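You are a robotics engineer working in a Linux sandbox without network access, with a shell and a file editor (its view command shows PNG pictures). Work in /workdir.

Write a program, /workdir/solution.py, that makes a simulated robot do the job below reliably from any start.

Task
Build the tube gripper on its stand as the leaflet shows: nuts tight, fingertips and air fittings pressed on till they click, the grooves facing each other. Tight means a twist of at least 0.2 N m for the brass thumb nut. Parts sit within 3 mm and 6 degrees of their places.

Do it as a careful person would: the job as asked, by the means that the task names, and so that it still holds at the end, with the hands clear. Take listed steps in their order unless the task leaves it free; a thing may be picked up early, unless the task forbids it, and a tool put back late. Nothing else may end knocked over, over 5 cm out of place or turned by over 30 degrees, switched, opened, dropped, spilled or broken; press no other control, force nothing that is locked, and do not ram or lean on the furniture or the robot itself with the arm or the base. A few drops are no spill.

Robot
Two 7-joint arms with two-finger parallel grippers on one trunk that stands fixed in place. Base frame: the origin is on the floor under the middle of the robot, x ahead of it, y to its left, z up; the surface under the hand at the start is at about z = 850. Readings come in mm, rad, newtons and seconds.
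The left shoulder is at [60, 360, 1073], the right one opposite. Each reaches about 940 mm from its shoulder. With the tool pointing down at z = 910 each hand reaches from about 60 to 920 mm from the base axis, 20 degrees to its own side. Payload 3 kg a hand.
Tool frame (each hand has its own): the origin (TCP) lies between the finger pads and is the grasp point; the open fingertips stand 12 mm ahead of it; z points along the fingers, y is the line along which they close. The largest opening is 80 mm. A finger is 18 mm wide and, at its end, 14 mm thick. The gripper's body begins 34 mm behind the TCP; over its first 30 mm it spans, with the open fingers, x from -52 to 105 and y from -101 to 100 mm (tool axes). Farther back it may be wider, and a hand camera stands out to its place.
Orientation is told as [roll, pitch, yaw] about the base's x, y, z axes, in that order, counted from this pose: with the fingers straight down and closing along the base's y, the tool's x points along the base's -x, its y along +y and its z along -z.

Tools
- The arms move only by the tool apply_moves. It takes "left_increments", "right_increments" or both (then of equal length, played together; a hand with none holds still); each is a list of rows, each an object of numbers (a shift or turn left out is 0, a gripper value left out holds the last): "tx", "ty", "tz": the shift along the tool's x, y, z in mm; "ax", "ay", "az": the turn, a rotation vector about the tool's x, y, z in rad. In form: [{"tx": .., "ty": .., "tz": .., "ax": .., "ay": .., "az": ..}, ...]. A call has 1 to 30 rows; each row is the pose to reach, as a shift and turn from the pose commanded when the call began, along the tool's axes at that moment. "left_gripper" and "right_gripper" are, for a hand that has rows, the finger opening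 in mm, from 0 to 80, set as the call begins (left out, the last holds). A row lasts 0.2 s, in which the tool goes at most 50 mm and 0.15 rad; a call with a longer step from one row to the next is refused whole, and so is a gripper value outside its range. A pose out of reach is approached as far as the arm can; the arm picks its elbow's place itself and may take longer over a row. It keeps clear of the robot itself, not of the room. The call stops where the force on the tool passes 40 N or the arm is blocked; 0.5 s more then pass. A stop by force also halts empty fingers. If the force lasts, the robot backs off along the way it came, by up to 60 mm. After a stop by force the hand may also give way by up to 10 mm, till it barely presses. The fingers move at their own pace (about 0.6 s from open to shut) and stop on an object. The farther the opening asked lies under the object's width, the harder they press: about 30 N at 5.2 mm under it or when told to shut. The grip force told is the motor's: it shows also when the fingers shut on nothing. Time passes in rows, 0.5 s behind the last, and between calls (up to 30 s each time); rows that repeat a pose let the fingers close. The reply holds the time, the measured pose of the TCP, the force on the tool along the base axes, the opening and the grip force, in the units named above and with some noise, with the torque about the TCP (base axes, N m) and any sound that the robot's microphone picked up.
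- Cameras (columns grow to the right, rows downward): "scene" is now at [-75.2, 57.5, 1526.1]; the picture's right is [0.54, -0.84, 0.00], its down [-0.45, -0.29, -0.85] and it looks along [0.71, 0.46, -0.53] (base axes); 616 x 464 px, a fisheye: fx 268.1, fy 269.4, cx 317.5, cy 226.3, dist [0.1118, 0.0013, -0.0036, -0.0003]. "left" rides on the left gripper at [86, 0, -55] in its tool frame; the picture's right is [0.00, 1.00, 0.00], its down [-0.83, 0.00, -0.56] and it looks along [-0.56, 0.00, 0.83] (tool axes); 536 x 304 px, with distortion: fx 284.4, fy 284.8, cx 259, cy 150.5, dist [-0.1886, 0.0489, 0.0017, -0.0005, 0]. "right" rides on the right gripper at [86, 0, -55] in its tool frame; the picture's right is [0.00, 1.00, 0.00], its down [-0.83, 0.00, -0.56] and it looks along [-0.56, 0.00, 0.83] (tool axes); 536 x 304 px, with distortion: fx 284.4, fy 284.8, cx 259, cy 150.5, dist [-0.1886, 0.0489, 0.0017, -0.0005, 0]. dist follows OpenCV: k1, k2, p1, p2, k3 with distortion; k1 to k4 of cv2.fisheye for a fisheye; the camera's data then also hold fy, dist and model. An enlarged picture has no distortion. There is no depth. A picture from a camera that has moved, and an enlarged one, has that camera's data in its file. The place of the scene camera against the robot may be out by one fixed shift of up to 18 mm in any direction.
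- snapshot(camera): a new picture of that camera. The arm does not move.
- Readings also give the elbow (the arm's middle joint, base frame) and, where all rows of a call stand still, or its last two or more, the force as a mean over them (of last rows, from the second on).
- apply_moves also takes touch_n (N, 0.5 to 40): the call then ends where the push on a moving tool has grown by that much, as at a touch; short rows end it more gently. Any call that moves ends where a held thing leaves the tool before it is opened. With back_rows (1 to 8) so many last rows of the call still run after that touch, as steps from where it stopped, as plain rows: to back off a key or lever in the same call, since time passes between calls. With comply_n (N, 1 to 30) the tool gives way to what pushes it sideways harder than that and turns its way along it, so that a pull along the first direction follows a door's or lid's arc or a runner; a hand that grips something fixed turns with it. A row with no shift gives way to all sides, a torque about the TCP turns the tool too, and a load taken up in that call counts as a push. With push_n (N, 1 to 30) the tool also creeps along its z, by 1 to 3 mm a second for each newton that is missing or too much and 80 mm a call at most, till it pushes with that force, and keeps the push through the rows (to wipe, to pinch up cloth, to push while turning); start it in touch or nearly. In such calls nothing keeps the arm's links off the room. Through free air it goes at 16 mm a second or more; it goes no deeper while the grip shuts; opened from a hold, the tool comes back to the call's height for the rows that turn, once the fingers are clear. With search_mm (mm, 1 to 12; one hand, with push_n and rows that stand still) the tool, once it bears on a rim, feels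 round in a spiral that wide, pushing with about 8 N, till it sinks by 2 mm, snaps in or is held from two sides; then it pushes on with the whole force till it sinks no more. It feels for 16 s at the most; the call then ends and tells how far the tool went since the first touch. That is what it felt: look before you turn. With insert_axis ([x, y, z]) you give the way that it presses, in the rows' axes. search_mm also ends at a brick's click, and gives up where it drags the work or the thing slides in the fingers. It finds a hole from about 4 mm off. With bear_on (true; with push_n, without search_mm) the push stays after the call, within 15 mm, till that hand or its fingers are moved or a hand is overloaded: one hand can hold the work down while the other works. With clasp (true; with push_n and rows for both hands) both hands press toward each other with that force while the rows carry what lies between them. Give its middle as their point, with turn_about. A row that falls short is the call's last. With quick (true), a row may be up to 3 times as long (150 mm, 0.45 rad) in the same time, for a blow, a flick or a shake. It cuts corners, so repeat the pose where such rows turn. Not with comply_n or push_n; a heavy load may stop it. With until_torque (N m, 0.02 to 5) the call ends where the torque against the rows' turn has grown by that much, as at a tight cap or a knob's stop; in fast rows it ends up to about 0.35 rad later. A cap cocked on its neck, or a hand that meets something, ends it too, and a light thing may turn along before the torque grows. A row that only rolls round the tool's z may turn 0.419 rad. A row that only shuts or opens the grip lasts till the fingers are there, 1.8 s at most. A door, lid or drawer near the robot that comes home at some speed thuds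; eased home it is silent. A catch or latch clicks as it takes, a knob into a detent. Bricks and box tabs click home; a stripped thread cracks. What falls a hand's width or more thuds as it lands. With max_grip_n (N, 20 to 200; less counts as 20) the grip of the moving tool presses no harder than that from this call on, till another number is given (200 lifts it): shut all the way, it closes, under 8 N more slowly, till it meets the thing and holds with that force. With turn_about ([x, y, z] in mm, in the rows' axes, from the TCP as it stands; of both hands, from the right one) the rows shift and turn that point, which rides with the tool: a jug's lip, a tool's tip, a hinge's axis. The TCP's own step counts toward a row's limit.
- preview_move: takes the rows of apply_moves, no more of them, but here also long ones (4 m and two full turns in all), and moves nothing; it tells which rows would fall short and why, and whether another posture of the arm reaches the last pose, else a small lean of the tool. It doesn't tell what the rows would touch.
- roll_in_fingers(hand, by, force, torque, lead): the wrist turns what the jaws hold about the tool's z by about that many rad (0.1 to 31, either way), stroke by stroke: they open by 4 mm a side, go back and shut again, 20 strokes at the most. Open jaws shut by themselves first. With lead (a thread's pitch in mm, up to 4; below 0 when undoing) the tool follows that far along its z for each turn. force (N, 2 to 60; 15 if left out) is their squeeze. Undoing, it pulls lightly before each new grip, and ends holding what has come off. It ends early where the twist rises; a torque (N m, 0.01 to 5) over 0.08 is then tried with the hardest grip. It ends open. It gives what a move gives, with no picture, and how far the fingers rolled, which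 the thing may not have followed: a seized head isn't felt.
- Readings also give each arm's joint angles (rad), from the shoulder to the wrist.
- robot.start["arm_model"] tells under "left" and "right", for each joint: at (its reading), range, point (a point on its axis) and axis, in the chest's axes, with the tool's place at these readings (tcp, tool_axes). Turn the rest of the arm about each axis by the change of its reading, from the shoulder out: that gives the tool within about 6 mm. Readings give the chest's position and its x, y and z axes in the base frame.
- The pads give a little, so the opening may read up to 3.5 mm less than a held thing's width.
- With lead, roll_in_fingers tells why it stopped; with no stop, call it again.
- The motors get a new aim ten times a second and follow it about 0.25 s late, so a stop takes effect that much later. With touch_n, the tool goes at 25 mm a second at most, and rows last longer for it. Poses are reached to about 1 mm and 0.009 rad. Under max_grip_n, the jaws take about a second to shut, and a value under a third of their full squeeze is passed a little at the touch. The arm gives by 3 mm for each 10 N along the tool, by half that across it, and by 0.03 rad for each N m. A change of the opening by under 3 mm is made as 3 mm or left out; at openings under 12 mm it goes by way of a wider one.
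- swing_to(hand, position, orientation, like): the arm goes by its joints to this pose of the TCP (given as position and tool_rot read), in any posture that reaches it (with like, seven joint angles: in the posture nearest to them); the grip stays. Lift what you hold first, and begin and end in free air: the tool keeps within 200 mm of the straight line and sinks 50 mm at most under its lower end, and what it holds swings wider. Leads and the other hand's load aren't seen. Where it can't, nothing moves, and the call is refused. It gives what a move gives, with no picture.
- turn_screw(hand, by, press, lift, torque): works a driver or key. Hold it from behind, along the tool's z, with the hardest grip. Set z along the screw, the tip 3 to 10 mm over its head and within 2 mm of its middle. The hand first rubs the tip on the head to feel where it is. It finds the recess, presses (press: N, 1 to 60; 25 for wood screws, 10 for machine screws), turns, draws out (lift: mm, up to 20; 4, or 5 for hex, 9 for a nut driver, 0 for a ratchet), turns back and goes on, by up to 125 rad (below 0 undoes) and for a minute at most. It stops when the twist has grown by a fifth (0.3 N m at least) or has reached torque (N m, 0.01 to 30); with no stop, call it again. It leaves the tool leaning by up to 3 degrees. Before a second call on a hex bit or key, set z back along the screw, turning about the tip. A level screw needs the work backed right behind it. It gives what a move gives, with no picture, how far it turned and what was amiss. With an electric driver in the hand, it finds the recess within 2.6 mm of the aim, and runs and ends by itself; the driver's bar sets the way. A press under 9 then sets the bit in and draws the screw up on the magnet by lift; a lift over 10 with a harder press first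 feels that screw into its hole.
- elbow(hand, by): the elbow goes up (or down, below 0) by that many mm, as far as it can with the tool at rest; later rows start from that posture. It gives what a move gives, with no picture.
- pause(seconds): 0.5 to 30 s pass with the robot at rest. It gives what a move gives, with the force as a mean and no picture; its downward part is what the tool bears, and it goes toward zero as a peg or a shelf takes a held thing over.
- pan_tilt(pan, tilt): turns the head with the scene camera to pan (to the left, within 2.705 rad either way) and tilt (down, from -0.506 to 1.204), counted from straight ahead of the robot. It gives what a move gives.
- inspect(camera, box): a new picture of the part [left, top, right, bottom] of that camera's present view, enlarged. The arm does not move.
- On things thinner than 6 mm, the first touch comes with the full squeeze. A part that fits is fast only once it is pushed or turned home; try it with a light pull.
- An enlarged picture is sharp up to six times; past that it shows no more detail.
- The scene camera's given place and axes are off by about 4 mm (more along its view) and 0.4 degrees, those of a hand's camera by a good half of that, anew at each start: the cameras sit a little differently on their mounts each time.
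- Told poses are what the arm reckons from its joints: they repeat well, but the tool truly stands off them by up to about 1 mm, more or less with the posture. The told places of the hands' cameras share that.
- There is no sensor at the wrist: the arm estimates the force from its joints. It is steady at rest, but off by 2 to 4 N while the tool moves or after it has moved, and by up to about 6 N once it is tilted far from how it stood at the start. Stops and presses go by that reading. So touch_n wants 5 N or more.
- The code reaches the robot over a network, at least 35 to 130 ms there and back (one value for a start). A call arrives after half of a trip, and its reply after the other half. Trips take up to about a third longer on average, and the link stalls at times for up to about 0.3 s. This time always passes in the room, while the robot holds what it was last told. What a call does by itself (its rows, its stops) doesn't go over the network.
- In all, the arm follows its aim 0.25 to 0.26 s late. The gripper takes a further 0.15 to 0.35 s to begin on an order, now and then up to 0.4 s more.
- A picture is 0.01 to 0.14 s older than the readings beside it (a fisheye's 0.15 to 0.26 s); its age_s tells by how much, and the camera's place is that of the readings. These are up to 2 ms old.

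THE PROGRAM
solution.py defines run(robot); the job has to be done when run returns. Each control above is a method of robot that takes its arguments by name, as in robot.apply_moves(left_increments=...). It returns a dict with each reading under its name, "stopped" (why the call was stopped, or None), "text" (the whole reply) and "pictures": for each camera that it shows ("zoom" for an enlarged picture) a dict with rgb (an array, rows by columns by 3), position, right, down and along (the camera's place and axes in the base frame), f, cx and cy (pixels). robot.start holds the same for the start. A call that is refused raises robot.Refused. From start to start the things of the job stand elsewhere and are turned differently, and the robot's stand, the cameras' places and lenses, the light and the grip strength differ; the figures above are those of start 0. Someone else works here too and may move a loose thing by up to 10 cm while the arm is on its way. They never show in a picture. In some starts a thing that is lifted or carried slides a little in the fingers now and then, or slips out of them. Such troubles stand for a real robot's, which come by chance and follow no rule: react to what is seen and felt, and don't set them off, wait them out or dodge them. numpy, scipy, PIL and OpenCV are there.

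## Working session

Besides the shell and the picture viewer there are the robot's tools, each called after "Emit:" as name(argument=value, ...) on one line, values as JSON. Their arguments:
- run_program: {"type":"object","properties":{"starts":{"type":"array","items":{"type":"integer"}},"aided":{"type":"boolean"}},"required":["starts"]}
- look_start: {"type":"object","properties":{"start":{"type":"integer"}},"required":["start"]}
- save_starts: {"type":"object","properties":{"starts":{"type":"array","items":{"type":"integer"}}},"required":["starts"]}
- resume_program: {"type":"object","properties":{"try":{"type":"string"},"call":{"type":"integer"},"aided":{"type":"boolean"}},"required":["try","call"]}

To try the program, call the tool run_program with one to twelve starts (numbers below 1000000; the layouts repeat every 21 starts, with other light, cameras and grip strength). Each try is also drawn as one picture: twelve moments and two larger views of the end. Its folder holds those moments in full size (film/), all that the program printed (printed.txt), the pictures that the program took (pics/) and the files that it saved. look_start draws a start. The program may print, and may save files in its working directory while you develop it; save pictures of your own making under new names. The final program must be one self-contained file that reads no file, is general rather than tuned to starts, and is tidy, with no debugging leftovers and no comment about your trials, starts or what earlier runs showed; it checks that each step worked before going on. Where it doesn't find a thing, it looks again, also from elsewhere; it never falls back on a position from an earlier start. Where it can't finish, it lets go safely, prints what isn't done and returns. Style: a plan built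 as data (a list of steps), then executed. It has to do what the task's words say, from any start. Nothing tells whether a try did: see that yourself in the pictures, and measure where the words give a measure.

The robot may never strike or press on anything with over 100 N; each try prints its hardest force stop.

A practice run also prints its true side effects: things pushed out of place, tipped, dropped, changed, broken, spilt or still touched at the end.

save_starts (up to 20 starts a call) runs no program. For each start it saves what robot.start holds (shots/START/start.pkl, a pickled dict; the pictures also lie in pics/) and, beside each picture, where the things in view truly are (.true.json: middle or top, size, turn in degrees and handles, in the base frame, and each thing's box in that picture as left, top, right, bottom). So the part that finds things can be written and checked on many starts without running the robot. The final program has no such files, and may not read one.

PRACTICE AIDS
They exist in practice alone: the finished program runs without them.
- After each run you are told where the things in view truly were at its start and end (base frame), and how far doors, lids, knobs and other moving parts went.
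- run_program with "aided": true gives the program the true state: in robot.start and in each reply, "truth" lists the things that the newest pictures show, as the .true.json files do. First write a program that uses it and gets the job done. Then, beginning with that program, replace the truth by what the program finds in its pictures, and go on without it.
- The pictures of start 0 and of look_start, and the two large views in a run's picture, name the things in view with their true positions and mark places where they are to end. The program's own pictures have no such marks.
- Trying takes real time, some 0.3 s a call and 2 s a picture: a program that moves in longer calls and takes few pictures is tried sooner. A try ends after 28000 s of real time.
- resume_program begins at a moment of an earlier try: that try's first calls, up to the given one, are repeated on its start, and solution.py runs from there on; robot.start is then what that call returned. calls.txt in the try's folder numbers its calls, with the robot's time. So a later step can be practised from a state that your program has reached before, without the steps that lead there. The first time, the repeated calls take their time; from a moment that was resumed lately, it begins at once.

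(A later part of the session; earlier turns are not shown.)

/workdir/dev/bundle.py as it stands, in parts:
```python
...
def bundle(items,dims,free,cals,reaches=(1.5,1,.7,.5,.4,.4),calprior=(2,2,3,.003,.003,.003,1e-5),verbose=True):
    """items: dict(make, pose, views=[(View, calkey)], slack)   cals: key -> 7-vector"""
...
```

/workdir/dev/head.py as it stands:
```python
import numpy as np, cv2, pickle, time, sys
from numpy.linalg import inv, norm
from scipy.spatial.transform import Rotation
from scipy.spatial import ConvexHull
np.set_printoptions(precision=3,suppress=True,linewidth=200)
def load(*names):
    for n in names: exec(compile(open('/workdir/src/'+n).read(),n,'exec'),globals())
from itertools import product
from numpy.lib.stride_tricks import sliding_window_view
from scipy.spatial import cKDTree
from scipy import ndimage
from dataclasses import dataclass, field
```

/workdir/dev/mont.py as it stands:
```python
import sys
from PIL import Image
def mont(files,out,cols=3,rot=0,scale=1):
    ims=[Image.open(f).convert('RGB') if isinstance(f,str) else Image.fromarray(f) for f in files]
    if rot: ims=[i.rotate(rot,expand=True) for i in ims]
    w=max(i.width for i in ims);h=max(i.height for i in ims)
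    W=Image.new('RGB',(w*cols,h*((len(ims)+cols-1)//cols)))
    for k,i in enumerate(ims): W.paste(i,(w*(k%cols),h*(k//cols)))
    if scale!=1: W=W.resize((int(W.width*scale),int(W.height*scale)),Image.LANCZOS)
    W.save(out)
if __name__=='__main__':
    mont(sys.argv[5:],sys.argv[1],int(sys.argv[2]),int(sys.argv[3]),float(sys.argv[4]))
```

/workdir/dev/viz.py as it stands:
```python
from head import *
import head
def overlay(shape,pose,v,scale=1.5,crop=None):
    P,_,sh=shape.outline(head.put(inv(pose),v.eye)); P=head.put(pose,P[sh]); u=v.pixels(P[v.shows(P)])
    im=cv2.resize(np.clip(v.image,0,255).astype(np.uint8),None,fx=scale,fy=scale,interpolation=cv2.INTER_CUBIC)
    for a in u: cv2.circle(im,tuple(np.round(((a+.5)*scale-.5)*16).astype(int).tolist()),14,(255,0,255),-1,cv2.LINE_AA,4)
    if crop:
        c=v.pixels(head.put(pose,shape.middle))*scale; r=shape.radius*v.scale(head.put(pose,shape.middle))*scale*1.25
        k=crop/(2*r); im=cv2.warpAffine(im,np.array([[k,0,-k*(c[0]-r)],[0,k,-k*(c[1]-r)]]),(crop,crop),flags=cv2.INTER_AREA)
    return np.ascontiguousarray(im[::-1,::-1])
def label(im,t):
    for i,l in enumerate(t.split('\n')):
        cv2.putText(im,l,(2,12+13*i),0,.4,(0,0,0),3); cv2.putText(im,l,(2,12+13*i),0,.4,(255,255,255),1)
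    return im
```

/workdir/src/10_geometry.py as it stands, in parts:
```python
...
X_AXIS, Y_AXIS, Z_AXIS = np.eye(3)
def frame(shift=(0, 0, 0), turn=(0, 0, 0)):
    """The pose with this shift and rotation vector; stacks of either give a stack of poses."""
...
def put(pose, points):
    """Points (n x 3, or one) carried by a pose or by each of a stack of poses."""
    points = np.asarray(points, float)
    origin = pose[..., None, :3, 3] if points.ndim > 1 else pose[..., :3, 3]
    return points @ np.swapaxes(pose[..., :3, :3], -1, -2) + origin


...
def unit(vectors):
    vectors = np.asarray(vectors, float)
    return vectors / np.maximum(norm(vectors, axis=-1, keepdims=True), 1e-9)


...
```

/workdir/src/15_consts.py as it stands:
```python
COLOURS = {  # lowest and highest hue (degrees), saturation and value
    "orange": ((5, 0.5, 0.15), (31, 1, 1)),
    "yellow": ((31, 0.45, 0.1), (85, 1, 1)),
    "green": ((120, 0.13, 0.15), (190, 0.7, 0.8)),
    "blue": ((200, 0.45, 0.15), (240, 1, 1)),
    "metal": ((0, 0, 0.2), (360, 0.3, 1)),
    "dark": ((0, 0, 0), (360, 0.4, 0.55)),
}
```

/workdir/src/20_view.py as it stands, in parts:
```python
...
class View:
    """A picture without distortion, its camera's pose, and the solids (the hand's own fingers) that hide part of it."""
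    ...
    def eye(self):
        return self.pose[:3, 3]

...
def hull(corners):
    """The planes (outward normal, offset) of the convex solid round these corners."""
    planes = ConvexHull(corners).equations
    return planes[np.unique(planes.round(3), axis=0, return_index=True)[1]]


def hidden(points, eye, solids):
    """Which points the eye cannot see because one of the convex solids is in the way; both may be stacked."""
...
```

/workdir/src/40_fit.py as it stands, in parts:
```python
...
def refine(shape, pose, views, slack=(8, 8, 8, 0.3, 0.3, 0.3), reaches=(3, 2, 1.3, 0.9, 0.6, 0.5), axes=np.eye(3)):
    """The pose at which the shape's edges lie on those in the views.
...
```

View /tmp/a.png

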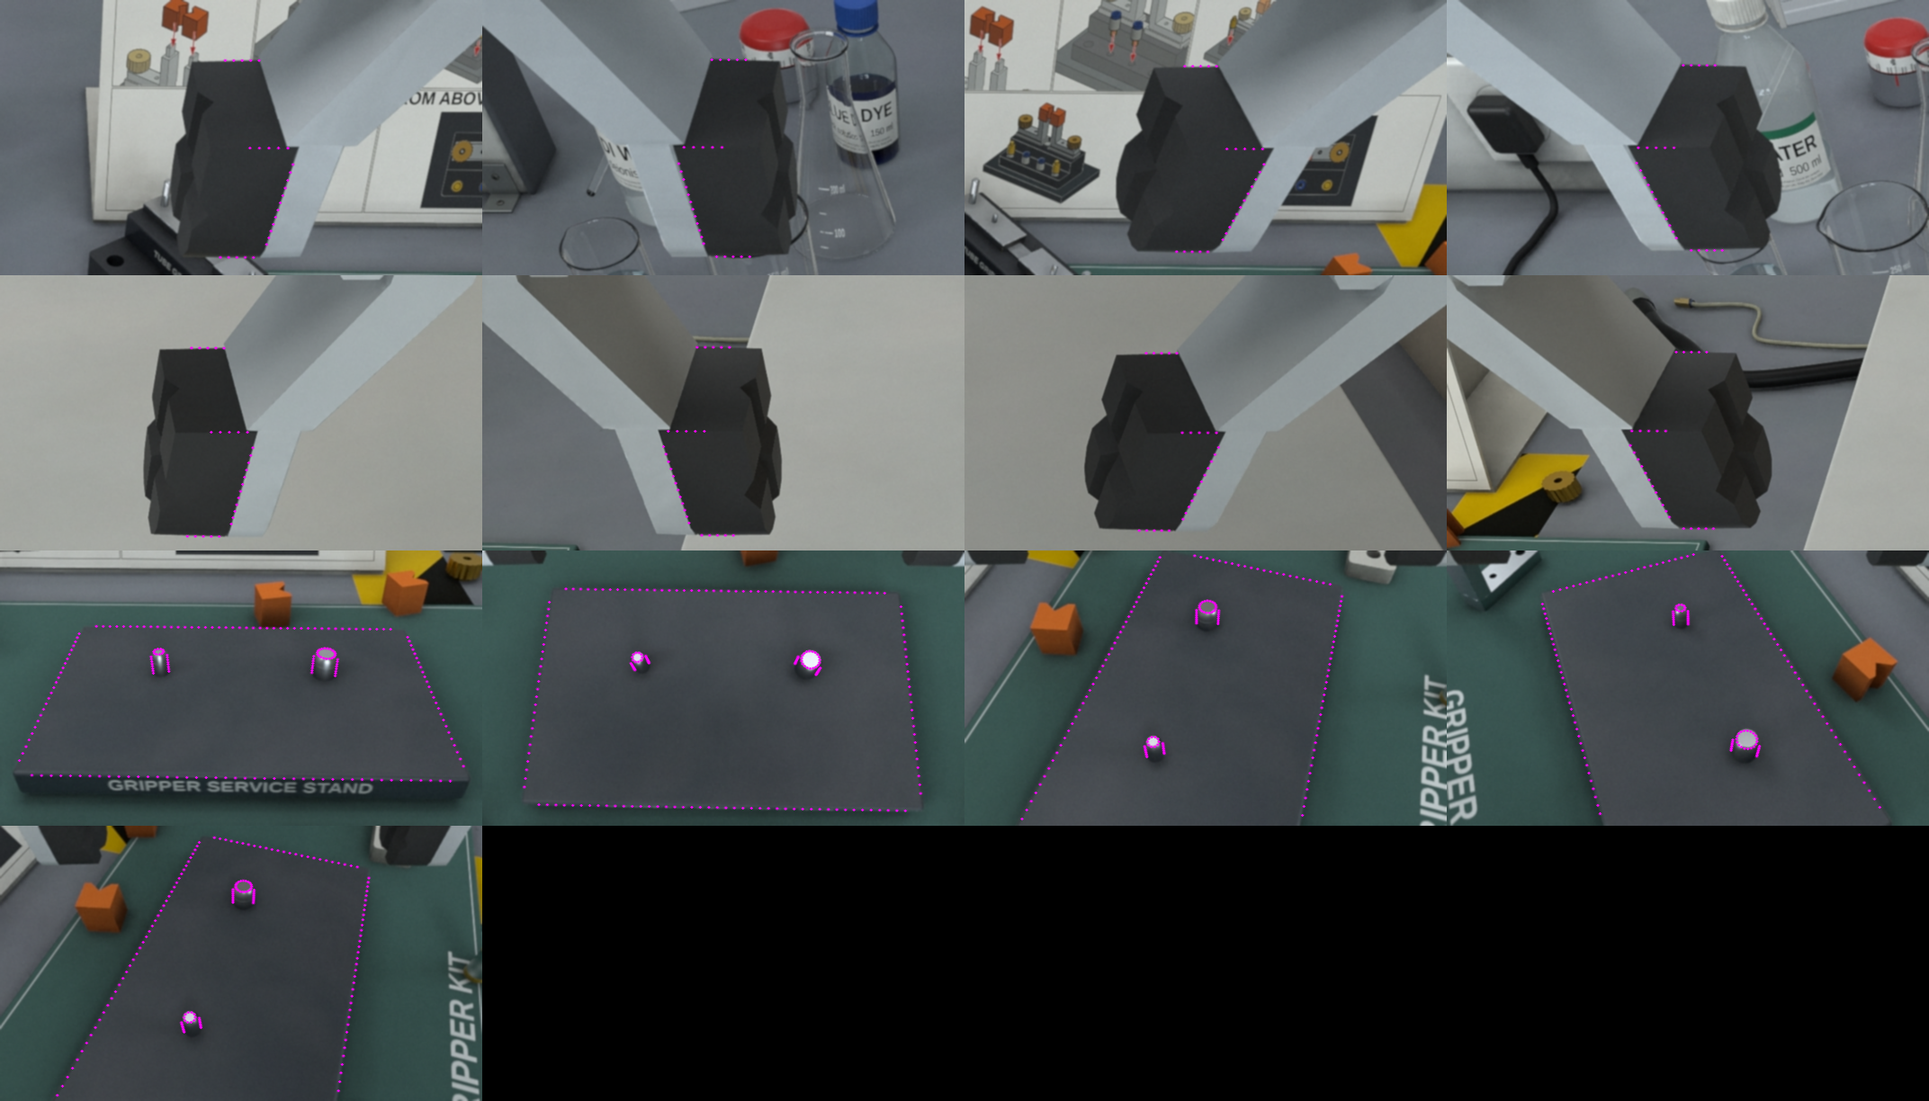

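```bash
cd /workdir/dev && python3 - <<'E'
import pickle,numpy as np
from mont import mont
V=pickle.load(open('../runs/005_start4/views.pkl','rb'))
print(type(V),len(V)); 
for v in (V if isinstance(V,list) else V.items())[:60] if isinstance(V,list) else list(V.items()):
    print({k:(x if isinstance(x,(str,int,float,tuple)) else type(x).__name__) for k,x in v.items()} if isinstance(v,dict) else v[0])
E
cat meas2.py | head -30
```

```text
<class 'list'> 43
{'t': 'dict', 'yaw': 0, 'pitch': 0.59, 'full': 'dict', 'zoom': 'dict', 'pos': 'list', 'rot': 'list', 'q': 'list'}
{'t': 'dict', 'yaw': 0, 'pitch': 0, 'full': 'dict', 'zoom': 'dict', 'pos': 'list', 'rot': 'list', 'q': 'list'}
{'t': 'dict', 'yaw': 0, 'pitch': -0.4, 'full': 'dict', 'zoom': 'dict', 'pos': 'list', 'rot': 'list', 'q': 'list'}
{'t': 'dict', 'yaw': -1.2, 'pitch': 0, 'full': 'dict', 'zoom': 'dict', 'pos': 'list', 'rot': 'list', 'q': 'list'}
{'t': 'dict', 'yaw': 1.2, 'pitch': 0, 'full': 'dict', 'zoom': 'dict', 'pos': 'list', 'rot': 'list', 'q': 'list'}
{'t': 'dict', 'yaw': 2.3, 'pitch': 0, 'full': 'dict', 'zoom': 'dict', 'pos': 'list', 'rot': 'list', 'q': 'list'}
{'t': 'dict', 'yaw': -1.57, 'pitch': -0.3, 'full': 'dict', 'zoom': 'dict', 'pos': 'list', 'rot': 'list', 'q': 'list'}
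{'t': 'dict', 'yaw': 0, 'pitch': 0.59, 'full': 'dict', 'zoom': 'dict', 'pos': 'list', 'rot': 'list', 'q': 'list'}
{'t': 'dict', 'yaw': 0, 'pitch': 0, 'full': 'dict', 'zoom': 'dict', 'pos': 'list', 'rot': 'list', 'q': 'list'}
{'t': 'dict', 'yaw': 0, 'pitch': -0.4, 'full': 'dict', 'zoom': 'dict', 'pos': 'list', 'rot': 'list', 'q': 'list'}
{'t': 'dict', 'yaw': -1.2, 'pitch': 0, 'full': 'dict', 'zoom': 'dict', 'pos': 'list', 'rot': 'list', 'q': 'list'}
{'t': 'dict', 'yaw': 1.2, 'pitch': 0, 'full': 'dict', 'zoom': 'dict', 'pos': 'list', 'rot': 'list', 'q': 'list'}
{'t': 'dict', 'yaw': 2.3, 'pitch': 0, 'full': 'dict', 'zoom': 'dict', 'pos': 'list', 'rot': 'list', 'q': 'list'}
{'t': 'dict', 'yaw': -1.57, 'pitch': -0.3, 'full': 'dict', 'zoom': 'dict', 'pos': 'list', 'rot': 'list', 'q': 'list'}
{'t': 'dict', 'yaw': 0, 'pitch': 0.59, 'full': 'dict', 'zoom': 'dict', 'pos': 'list', 'rot': 'list', 'q': 'list'}
{'t': 'dict', 'yaw': 0, 'pitch': 0, 'full': 'dict', 'zoom': 'dict', 'pos': 'list', 'rot': 'list', 'q': 'list'}
{'t': 'dict', 'yaw': 0, 'pitch': -0.4, 'full': 'dict', 'zoom': 'dict', 'pos': 'list', 'rot': 'list', 'q': 'list'}
{'t': 'dict', 'yaw': -1.2, 'pitch': 0, 'full': 'dict', 'zoom': 'dict', 'pos': 'list', 'rot': 'list', 'q': 'list'}
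{'t': 'dict', 'yaw': 1.2, 'pitch': 0, 'full': 'dict', 'zoom': 'dict', 'pos': 'list', 'rot': 'list', 'q': 'list'}
{'t': 'dict', 'yaw': 2.3, 'pitch': 0, 'full': 'dict', 'zoom': 'dict', 'pos': 'list', 'rot': 'list', 'q': 'list'}
{'t': 'dict', 'yaw': -1.57, 'pitch': -0.3, 'full': 'dict', 'zoom': 'dict', 'pos': 'list', 'rot': 'list', 'q': 'list'}
{'t': 'dict', 'yaw': 0, 'pitch': 0.59, 'full': 'dict', 'zoom': 'dict', 'pos': 'list', 'rot': 'list', 'q': 'list'}
{'t': 'dict', 'yaw': 0, 'pitch': 0, 'full': 'dict', 'zoom': 'dict', 'pos': 'list', 'rot': 'list', 'q': 'list'}
{'t': 'dict', 'yaw': 0, 'pitch': -0.4, 'full': 'dict', 'zoom': 'dict', 'pos': 'list', 'rot': 'list', 'q': 'list'}
{'t': 'dict', 'yaw': -1.2, 'pitch': 0, 'full': 'dict', 'zoom': 'dict', 'pos': 'list', 'rot': 'list', 'q': 'list'}
{'t': 'dict', 'yaw': 1.2, 'pitch': 0, 'full': 'dict', 'zoom': 'dict', 'pos': 'list', 'rot': 'list', 'q': 'list'}
{'t': 'dict', 'yaw': 2.3, 'pitch': 0, 'full': 'dict', 'zoom': 'dict', 'pos': 'list', 'rot': 'list', 'q': 'list'}
{'t': 'dict', 'yaw': -1.57, 'pitch': -0.3, 'full': 'dict', 'zoom': 'dict', 'pos': 'list', 'rot': 'list', 'q': 'list'}
{'t': 'dict', 'yaw': 0, 'pitch': -0.4, 'full': 'dict', 'zoom': 'dict', 'pos': 'list', 'rot': 'list', 'q': 'list'}
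{'t': 'dict', 'yaw': -1.57, 'pitch': -0.3, 'full': 'dict', 'zoom': 'dict', 'pos': 'list', 'rot': 'list', 'q': 'list'}
{'t': 'dict', 'yaw': 0, 'pitch': 0.59, 'full': 'dict', 'zoom': 'dict', 'pos': 'list', 'rot': 'list', 'q': 'list'}
{'t': 'dict', 'yaw': 0, 'pitch': 0, 'full': 'dict', 'zoom': 'dict', 'pos': 'list', 'rot': 'list', 'q': 'list'}
{'t': 'dict', 'yaw': 0, 'pitch': -0.4, 'full': 'dict', 'zoom': 'dict', 'pos': 'list', 'rot': 'list', 'q': 'list'}
{'t': 'dict', 'yaw': -1.2, 'pitch': 0, 'full': 'dict', 'zoom': 'dict', 'pos': 'list', 'rot': 'list', 'q': 'list'}
{'t': 'dict', 'yaw': 1.2, 'pitch': 0, 'full': 'dict', 'zoom': 'dict', 'pos': 'list', 'rot': 'list', 'q': 'list'}
{'t': 'dict', 'yaw': 2.3, 'pitch': 0, 'full': 'dict', 'zoom': 'dict', 'pos': 'list', 'rot': 'list', 'q': 'list'}
{'t': 'dict', 'yaw': -1.57, 'pitch': -0.3, 'full': 'dict', 'zoom': 'dict', 'pos': 'list', 'rot': 'list', 'q': 'list'}
{'t': 'dict', 'yaw': 0, 'pitch': 0, 'full': 'dict', 'zoom': 'dict', 'pos': 'list', 'rot': 'list', 'q': 'list'}
{'t': 'dict', 'yaw': 0, 'pitch': -0.4, 'full': 'dict', 'zoom': 'dict', 'pos': 'list', 'rot': 'list', 'q': 'list'}
{'t': 'dict', 'yaw': -1.2, 'pitch': 0, 'full': 'dict', 'zoom': 'dict', 'pos': 'list', 'rot': 'list', 'q': 'list'}
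{'t': 'dict', 'yaw': 1.2, 'pitch': 0, 'full': 'dict', 'zoom': 'dict', 'pos': 'list', 'rot': 'list', 'q': 'list'}
{'t': 'dict', 'yaw': 2.3, 'pitch': 0, 'full': 'dict', 'zoom': 'dict', 'pos': 'list', 'rot': 'list', 'q': 'list'}
{'t': 'dict', 'yaw': -1.57, 'pitch': -0.3, 'full': 'dict', 'zoom': 'dict', 'pos': 'list', 'rot': 'list', 'q': 'list'}
import pickle,sys
from models0 import *
from mont import mont
np.set_printoptions(precision=3,suppress=True,linewidth=200)
V=pickle.load(open('/workdir/runs/005_start4/views.pkl','rb'))
def item(name,make,off=(0,0,0),extra=np.eye(4)):
    vs=[v for v in V if v['t']['name']==name]; t=vs[0]['t']
    T=frame(t['centre'][:2]+[858],(0,0,np.radians(t['yaw'])))@extra@frame(off)
    return dict(make=make,T=T,views=[View(v['zoom']) for v in vs],name=name)
dims.update(sH=16,sW=56.5,uL=71,u0=-5,u1=37,uH=40,j0=8.5,j1=67.6,jy=16,jH=47.5,dx=32,dH=54,dt=1,hy=-25.6,stt=2,rH=43)
st=item('service stand',stand); bd=item('gripper body',body)
cal=np.zeros(9)
bundle([st,bd],dims,[],cal,[0,1,2,3,4,5],Rs=(12,8,6))
free='sW sH py pr1 pr2 pt1 pt2 bL bW uL u0 u1 uH j0 j1 jy jW jH stx str stH stt dx dr dH dt h1 hy h1r h2r rW rH sL'.split()
bundle([st,bd],dims,free,cal,[0,1,2,3,4,5],Rs=(6,4,3,3,2.5))
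print({k:round(float(dims[k]),2) for k in free}); print(cal, np.degrees(cal[3:6]))
fi=item('gripper finger',finger,(-28,0,0)); tp=item('grooved fingertip',tip,extra=frame(rot=(0,0,np.pi))); se=item('jaw sensor',sensor); nu=item('brass thumb nut',nut)
ft=item('air fitting',fitting); ft['T']=frame((499,43,865),(0,0,np.radians(-12)))@frame(rot=(0,np.pi/2,0))@frame((0,0,-14))
its=[fi,tp,se,nu,ft]
bundle(its,dims,[],cal,[],Rs=(25,18,12,8))
free='fL fW fH pT pW pH t0 t1 tW tH tc f1 f2 f1r f2r p0 kL kW kv kd kH e0 ez0 ez1 e1 ez2 e2 g0 gt gz1 g1 gz2 gz3 g2 gH nz nr nh'.split()
bundle(its,dims,free,cal,[],Rs=(12,8,6,4,4,3))
print({k:round(float(dims[k]),2) for k in free})
for it in [st,bd]+its: print(it['T'][:3,3],np.degrees(Rotation.from_matrix(it['T'][:3,:3]).as_euler('xyz')))
o=lambda it,ks:[overlay(it,dims,cal,1.15)[k] for k in ks]
mont(o(fi,(0,1,2,4))+o(tp,(0,3))+o(se,(1,2))+o(nu,(0,))+o(ft,(0,1,4)),'/tmp/a.png',3,180)
pickle.dump((dims,cal),open('/tmp/dims2.pkl','wb'))
```

```bash
cd /workdir/dev && python3 - <<'E'
import pickle,numpy as np
from mont import mont
V=pickle.load(open('../runs/005_start4/views.pkl','rb'))
g=lambda i:(255*(i/255.)**0.7).astype(np.uint8)
B=[g(v['zoom']['rgb']) for v in V if v['t']['name']=='gripper body']
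F=[g(v['zoom']['rgb']) for v in V if v['t']['name']=='gripper finger']
mont([B[i] for i in (1,2,3,5)]+[F[2],F[4]],'/tmp/a.png',2,180,1.6)
E
```

```text
(no output)
```

View /tmp/a.png

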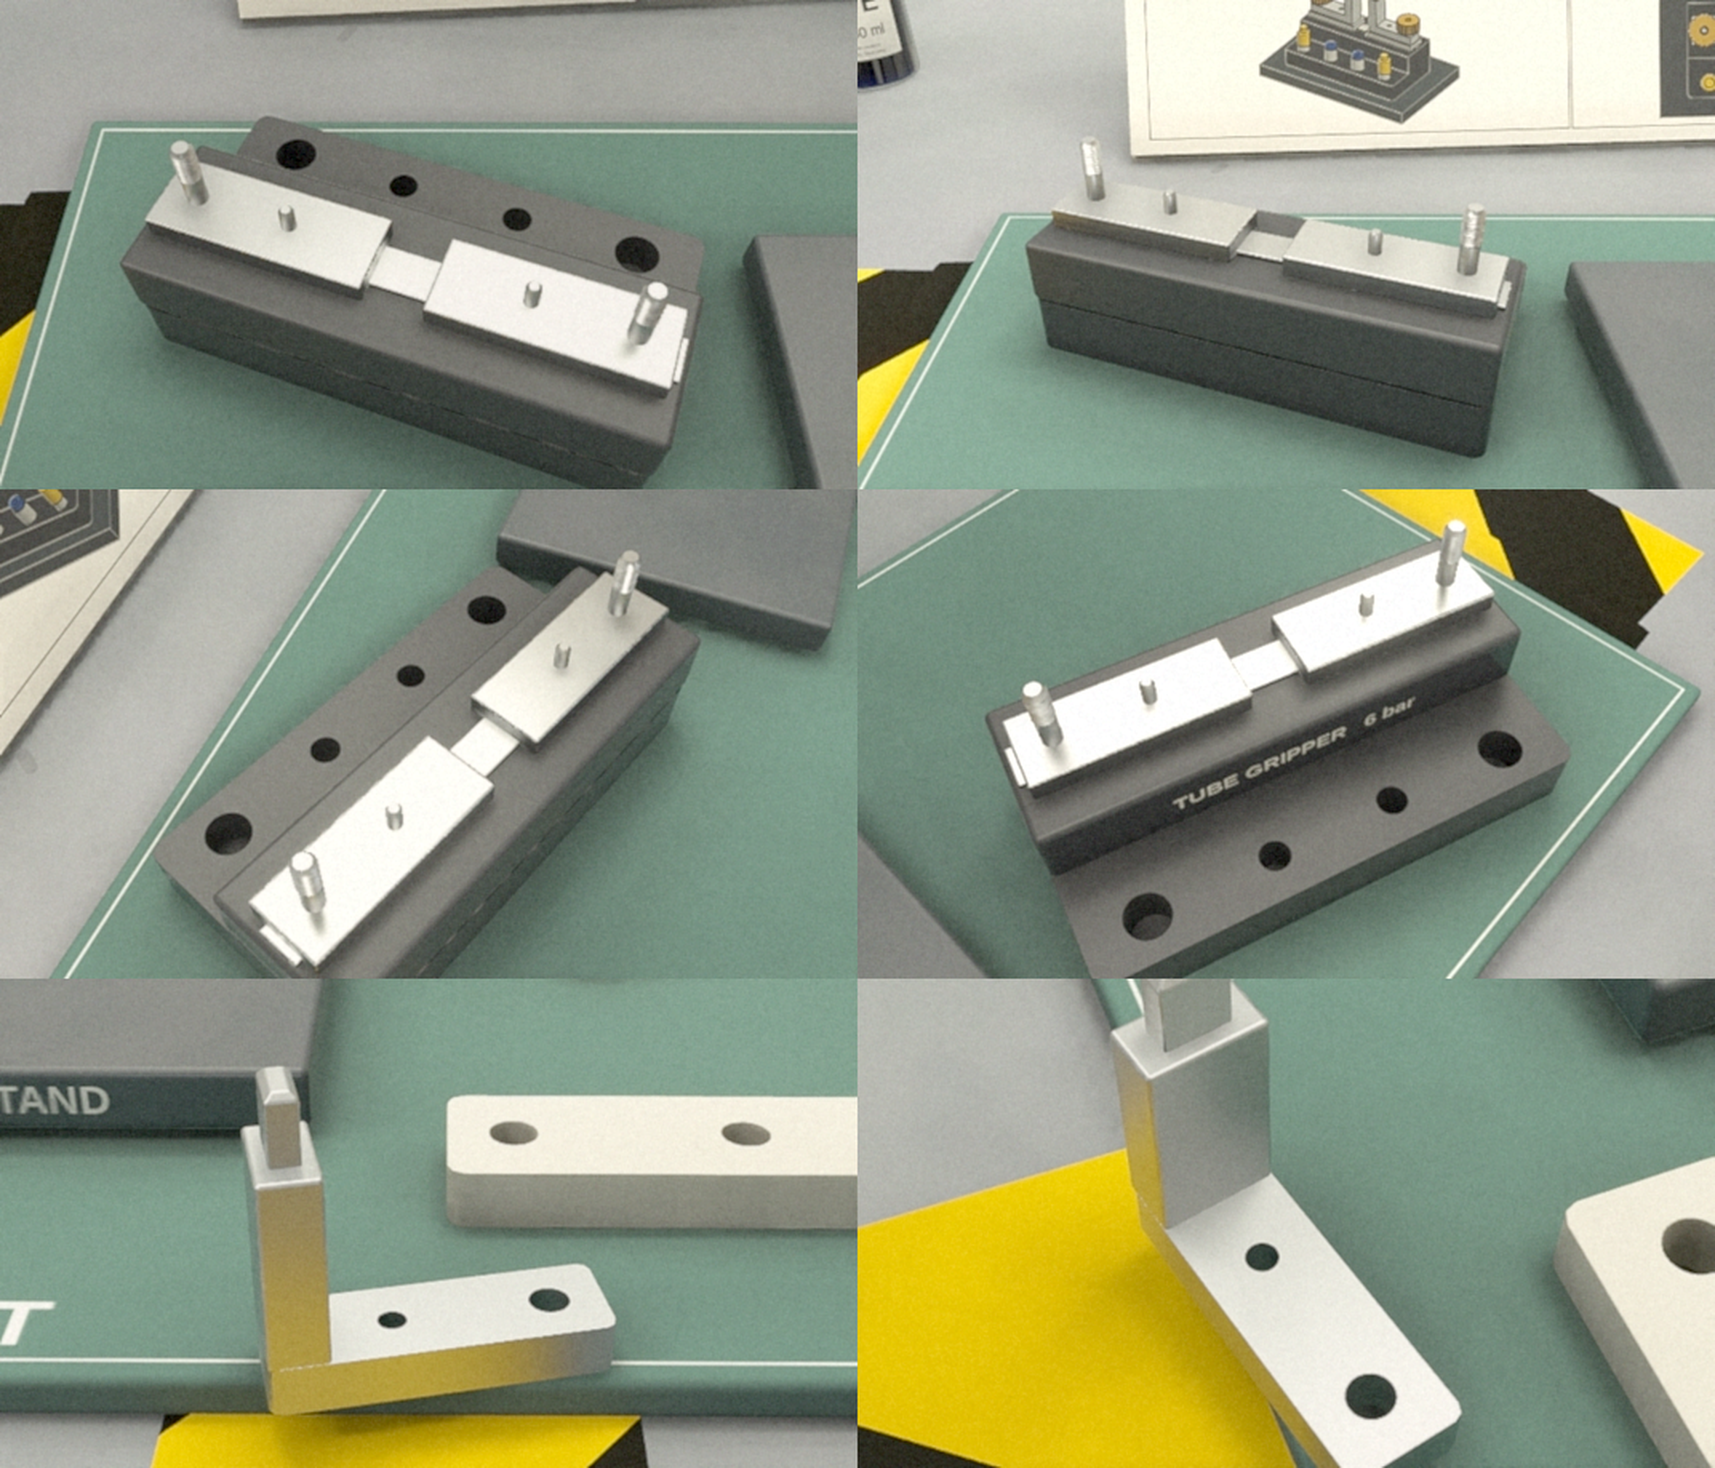

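```bash
cd /workdir && cat > src/30_shape.py <<'E'
# ---------------------------------------------------------------- shapes

class Shape:
    """A thing's edges, its colours and the convex solids that it is made of.

    An edge is sampled every step mm, as rows of: point, piece of edge, outward direction of a fillet, radius of a fillet or rod.
    """

    def __init__(self, step):
        self.step, self.edges = step, np.zeros((0, 10))
        self.paints, self.pieces, self.solids = [], [], []

    def mark(self, points, pieces, outward=(0, 0, 0), radius=0.0):
        rows = np.zeros((len(points), 10))
        rows[:, :3], rows[:, 3:6], rows[:, 6:9], rows[:, 9] = points, pieces, outward, radius
        self.edges = np.vstack([self.edges, rows])

    def line(self, start, end, trim=0.6, outward=(0, 0, 0), radius=0.0):
        way = np.subtract(end, start)
        length = norm(way) - 2 * trim
        count = max(1, round(length / self.step))
        self.mark(start + np.outer(trim + length * (np.arange(count) + 0.5) / count, unit(way)), unit(way) * length / count, outward, radius)

    def ring(self, x, y, z, radius):
        spokes = circle(max(8, round(2 * np.pi * radius / self.step)))
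        self.mark(radius * spokes + (x, y, z), np.cross(Z_AXIS, spokes) * 2 * np.pi * radius / len(spokes))

    def rim(self, outline, z, trim=0.6):
        for start, end in zip(outline, outline[1:] + outline[:1]):
            self.line((*start, z), (*end, z), trim)

    def solid(self, corners):
        self.pieces.append(np.array(corners, float))
        self.solids.append(hull(corners))

    def block(self, xs, ys, zs, fillet=0.0, corner=0.0, bottom=False):
        """A box whose upright edges are rounded by corner, and its top and bottom edges by fillet."""
        middle, half = np.mean([xs, ys, zs], 1), np.ptp([xs, ys, zs], 1) / 2
        for way, a, b in product(np.eye(3), (-1, 1), (-1, 1)):
            outward = a * np.roll(way, 1) + b * np.roll(way, 2)
            radius, trim = (corner, fillet) if way[2] else (fillet, corner)
            if bottom or outward[2] >= 0:
                axis = middle + outward * (half - radius)
                self.line(axis - way * half, axis + way * half, trim + 0.5, unit(outward), radius)
        self.solid(middle + (half - 0.3 * np.array([corner, corner, fillet])) * list(product((-1, 1), repeat=3)))

    def rod(self, x, y, zs, radius, rims=(), colour=None):
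        for end in rims:
            self.ring(x, y, zs[end], radius)
        for side in (-1, 1):
            self.line((x, y, zs[0]), (x, y, zs[1]), 0.2, radius=side * radius)
        self.solid(np.vstack([radius * circle(12) + (x, y, z) for z in zs]))
        if colour:
            self.paints.append((colour, radius * circle(12) + (x, y, np.mean(zs))))

    def joined(self, other, pose):
        """This shape with another set on it at that pose."""
        both, turn = Shape(self.step), pose[:3, :3].T
        both.edges, both.paints = self.edges, self.paints
        both.mark(put(pose, other.edges[:, :3]), other.edges[:, 3:6] @ turn, other.edges[:, 6:9] @ turn, other.edges[:, 9])
        both.pieces, both.solids = self.pieces + [put(pose, piece) for piece in other.pieces], self.solids + other.solids_at(pose)
        return both

    def solids_at(self, pose):
        return [planes @ inv(pose) for planes in self.solids]

    @cached_property
    def corners(self):
        return np.vstack(self.pieces)

    @cached_property
    def middle(self):
        return (self.corners.min(0) + self.corners.max(0)) / 2

    @cached_property
    def radius(self):
        return norm(self.corners - self.middle, axis=1).max()

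    def outline(self, eye):
        """The edge points as seen from the eye (or from each of a stack), the piece of edge at each, and which of them show."""
        axis, pieces, outward, radius = np.hsplit(self.edges, [3, 6, 9])
        across = np.cross(unit(pieces), eye[..., None, :] - axis)
        near = np.minimum(np.abs(radius) / np.maximum(norm(across, axis=-1, keepdims=True), 1e-6), 1)
        side = np.sign((across * outward).sum(-1, keepdims=True) + 1e-6 * radius)
        grazed = near * unit(np.cross(across, pieces)) + side * np.sqrt(1 - near ** 2) * unit(across)
        on_fillet = (grazed * outward).sum(-1, keepdims=True) >= 0.707 * norm(outward, axis=1, keepdims=True)
        points = axis + np.abs(radius) * np.where(on_fillet, grazed, outward)
        return points, pieces, ~hidden(points, eye, self.solids)


def circle(count):
    angles = np.arange(count) * 2 * np.pi / count
    return np.column_stack([np.cos(angles), np.sin(angles), np.zeros(count)])
E
echo "from functools import cached_property" >> dev/head.py
cat > dev/pm.py <<'E'
from head import *
import head
Shape=head.Shape; circle=head.circle
def pads(gap):
  def make(d):
    shape = Shape(1)
    for side in (-1, 1):
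        inner, seam = (side * (gap / 2 + depth) for depth in (3, d['seam']))
        shape.solid(list(product((-8, 8), (inner, seam), (-4, 7))))
        shape.line((d['x1'], seam, d['z0']), (d['x1'], seam, d['z1']), 1.5)
        shape.line((d['x1'], inner , d['z1']), (d['x1'], seam, d['z1']))
        shape.line((d['x1'], inner , d['z0']), (d['x1'], seam, d['z0']))
        shape.line((-d['x0'], inner , d['z0']), (-d['x0'], seam, d['z0']))
    return shape
  return make
def stand(d):
    shape = Shape(4)
    shape.block((-d['sL'], d['sL']), (-d['sW'], d['sW']), (0, d['sH']), d['sr'],d['sr'])
    shape.step = 1.5
    for x, radius in ((-d['px'], 4), (d['px'], 6)):
        shape.rod(x, d['py'], (16.2, 28.2), radius)
        shape.ring(x, d['py'], 30, radius - d['ch'])
    return shape
def body(d):
    shape = Shape(4)
    shape.block((-d['bL'], d['bL']), (-d['bW'], d['bW']), (0, d['bH']), corner=d['br'],bottom=True)
    shape.block((-d['uL'], d['uL']), (d['u0'], d['u1']), (d['bH'], d['uH']), d['ur'],d['ur'])
    for side in (-1, 1):
        shape.step = 3
        shape.block((d['j0'] * side, d['j1'] * side), (d['jy']-d['jW'], d['jy']+d['jW']), (d['jb'], d['jH']),d['jr'],d['jr'])
        shape.step = 1.8
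        shape.rod(d['stx'] * side, d['jy'], (47, 66), 3)
        shape.ring(d['stx'] * side, d['jy'], d['stH'], d['stt'])
        shape.rod(d['dx'] * side, d['jy'], (47, 52.8), 2)
        shape.ring(d['h1'] * side, d['hy'], d['bH'], d['h1r'])
        shape.ring(d['h2'] * side, d['hy'], d['bH'], d['h2r'])
    return shape
def finger(d):
    shape = Shape(2)
    shape.block((0, d['fL']), (-d['fW'], d['fW']), (0, d['fH']), corner=d['fr'], bottom=True)
    shape.block((d['p0'], d['pT']), (-d['pW'], d['pW']), (d['fH'], d['pH']), d['pr'],d['pr'])
    shape.block((d['t0'], d['t1']), (-d['tW'], d['tW']), (d['pH'], d['tH']-1.2))
    shape.block((3.7, 6.3), (-3.8, 3.8), (d['tH']-1.2, d['tH']))
    for x, radius in ((d['f1'], d['f1r']), (d['f2'], d['f2r'])):
        shape.ring(x, 0, d['fH'], radius)
        shape.ring(x, 0, 0, radius)
    return shape
def tip(d):
    shape = Shape(1.5); a,b,w=d['kL'],d['kW'],d['kv']
    outline = [(a, -b), (-a, -b), (-a, -w), (d['kd']-a, 0), (-a, w), (-a, b), (a, b)]
    shape.rim(outline, 0)
    shape.rim(outline, d['kH'])
    for corner in outline:
        shape.line((*corner, 0), (*corner, d['kH']))
    for side in (-1, 1):
        shape.solid([(x, side * y, z) for x, y in ((a, -1), (a, b), (-a, b), (-a, w), (d['kd']-a+1, -1)) for z in (0, d['kH'])])
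    shape.rim([(d['s0'], -d['sw']), (d['s1'], -d['sw']), (d['s1'], d['sw']), (d['s0'], d['sw'])], 0)
    return shape
def nut(d):
    shape = Shape(1.5)
    shape.rod(0, 0, (d['nz'], 16), d['nr'], rims=(0, 1))
    shape.rod(0, 0, (0, d['nz']), d['nc'], rims=(0,))
    shape.ring(0, 0, 16, d['nh'])
    shape.ring(0, 0, 0, d['nh'])
    return shape
def fitting(d):
    shape = Shape(1.2)
    shape.rod(0, 0, (1.2, d['gz1']), d['g0'])
    shape.ring(0, 0, 0, d['gt'])
    shape.solid(np.vstack([2.7 * circle(6) + (0, 0, z) for z in (0, 1.2)]))
    shape.rod(0, 0, (d['gz1'], d['gz2']), d['g1'], rims=(0, 1))
    shape.rod(0, 0, (24, d['gH']), d['g2'], rims=(1,))
    return shape
def sensor(d):
    shape = Shape(1.5)
    shape.rod(0, 0, (1.2, 22), d['e0'])
    shape.ring(0, 0, d['ez0'], d['e0'])
    shape.solid(np.vstack([4.8 * circle(6) + (0, 0, z) for z in (0, 1.2)]))
    shape.rod(0, 0, (d['ez1'], 36.5), d['e1'], rims=(0,))
    shape.rod(0, 0, (38, 43), d['e2'], rims=(1,))
    return shape
dims=dict(seam=9,x0=9,x1=9,z0=-6.5,z1=8.5,sL=95,sW=57.5,sH=16,sr=2.5,px=42,py=12.5,ch=1.55,
 bL=72,bW=38,bH=19,br=3,uL=72,u0=-5,u1=38,uH=40,ur=2,j0=8,j1=68,jy=16.2,jW=11,jb=41,jH=47,jr=.8,stx=58,stH=67,stt=2,dx=32,h1=18,h2=54,hy=-25.7,h1r=4.2,h2r=6.2,
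 fL=56,fW=9,fH=9,fr=2,p0=0,pT=10,pW=9,pH=42,pr=1,t0=2.5,t1=7.5,tW=5,tH=54,f1=21,f2=47,f1r=2.3,f2r=3.3,
 kL=9.5,kW=10,kv=5.85,kd=5.9,kH=22,s0=.5,s1=5.9,sw=5.2,nz=4,nr=12.6,nc=7,nh=3.3,gz1=10,g0=4,gt=3,gz2=23,g1=7,g2=6.25,gH=28,e0=5.85,ez0=3,ez1=22,e1=6.9,e2=4)
E
cat > dev/t6.py <<'E'
import head; head.load('10_geometry.py','15_consts.py','20_view.py','30_shape.py','40_fit.py')
from head import *
from data import *
from viz import *
from mont import mont
from bundle import bundle
from pm import *
V=pickle.load(open('/workdir/runs/005_start4/views.pkl','rb'))
cals={0:np.r_[.66,-.84,.36,np.radians([-.16,.08,.05]),0]}
def item(name,make,off=(0,0,0),extra=np.eye(4),T=None):
    vs=[v for v in V if v['t']['name']==name]; t=vs[0]['t']
    if T is None: T=frame(t['centre'][:2]+[858],(0,0,np.radians(t['yaw'])))@extra@frame(off)
    T=refine(make(dims),T,[View(v['zoom'],frame(cals[0][:3],cals[0][3:6])) for v in vs])
    return dict(make=make,pose=T,views=[(View(v['zoom']),0) for v in vs],name=name)
its=[item('service stand',stand),item('gripper body',body),item('gripper finger',finger,(-28,0,0)),item('grooved fingertip',tip,extra=frame(turn=(0,0,0))),item('jaw sensor',sensor),item('brass thumb nut',nut),
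 item('air fitting',fitting,T=frame((499,43,865),(0,0,np.radians(-12)))@frame(turn=(0,np.pi/2,0))@frame((0,0,-14)))]
free=[k for k in dims if k not in 'seam x0 x1 z0 z1 s0 s1 sw nc px stx stH f2 tH jb p0'.split()]
cv=bundle(its,dims,free,cals,calprior=(2,2,3,.003,.003,.003,.01))
print(cals)
for it in its: print(it['name'],it['pose'][:3,3],np.degrees(Rotation.from_matrix(it['pose'][:3,:3]).as_euler('xyz')))
o=lambda it,ks:[overlay(it['make'](dims),it['pose'],cv(it['views'][k][0],cals[0]),1.15) for k in ks]
mont(o(its[0],(2,))+o(its[1],(1,2,5))+o(its[2],(1,2,4))+o(its[3],(3,))+o(its[4],(2,))+o(its[5],(1,))+o(its[6],(0,4)),'/tmp/a.png',3)
E
cd dev; time python3 t6.py
```

```text
median res mm 0.122 {'sL': (95.1, 0.15), 'sW': (57.49, 0.11), 'sH': (17.03, 0.2), 'sr': (3.18, 0.41), 'py': (12.49, 0.1), 'ch': (1.5, 0.06), 'bL': (71.96, 0.1), 'bW': (37.87, 0.06), 'bH': (19.0, 1.0), 'br': (4.12, 0.44), 'uL': (71.83, 0.11), 'u0': (-4.65, 0.1), 'u1': (37.07, 0.11), 'uH': (38.87, 0.15), 'ur': (-0.28, 0.32), 'j0': (8.25, 0.42), 'j1': (68.14, 0.43), 'jy': (15.99, 0.08), 'jW': (10.92, 0.41), 'jH': (46.67, 0.42), 'jr': (-0.03, 0.23), 'stt': (1.94, 0.09), 'dx': (32.07, 0.15), 'h1': (18.02, 0.1), 'h2': (54.07, 0.09), 'hy': (-25.94, 0.08), 'h1r': (4.06, 0.07), 'h2r': (6.12, 0.06), 'fL': (56.06, 0.1), 'fW': (9.11, 0.03), 'fH': (9.0, 0.1), 'fr': (2.23, 0.34), 'pT': (10.01, 0.09), 'pW': (8.84, 0.07), 'pH': (42.3, 0.12), 'pr': (0.55, 0.24), 't0': (2.59, 0.09), 't1': (7.52, 0.09), 'tW': (5.0, 1.0), 'f1': (20.92, 0.13), 'f1r': (2.19, 0.08), 'f2r': (3.2, 0.06), 'kL': (9.61, 0.03), 'kW': (10.03, 0.03), 'kv': (6.18, 0.09), 'kd': (5.67, 0.15), 'kH': (21.98, 0.1), 'nz': (3.84, 0.15), 'nr': (12.57, 0.07), 'nh': (2.96, 0.16), 'gz1': (9.94, 0.09), 'g0': (3.97, 0.05), 'gt': (3.11, 0.11), 'gz2': (23.65, 0.1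), 'g1': (6.99, 0.03), 'g2': (6.2, 0.06), 'gH': (27.9, 0.1), 'e0': (5.98, 0.04), 'ez0': (3.3, 0.19), 'ez1': (21.94, 0.12), 'e1': (6.83, 0.04), 'e2': (4.03, 0.04)}
{0: array([-0.321, -0.394, -0.844, -0.001,  0.005, -0.002,  0.004])}
service stand [603.404  52.283 857.997] [  0.418   0.036 -90.251]
gripper body [647.428 242.641 858.086] [-0.04  -0.124 69.729]
gripper finger [469.633 -39.779 858.318] [  0.112   0.048 -77.636]
grooved fingertip [ 641.853 -108.64   858.298] [ 0.118 -0.    82.213]
jaw sensor [516.968  86.899 858.257] [-0.119 -0.098 -4.813]
brass thumb nut [ 686.458 -214.459  858.643] [  0.088  -0.126 178.002]
air fitting [484.808  45.65  865.171] [179.795  89.384 167.565]
real	0m16.665s
user	0m16.339s
sys	0m0.281s
```

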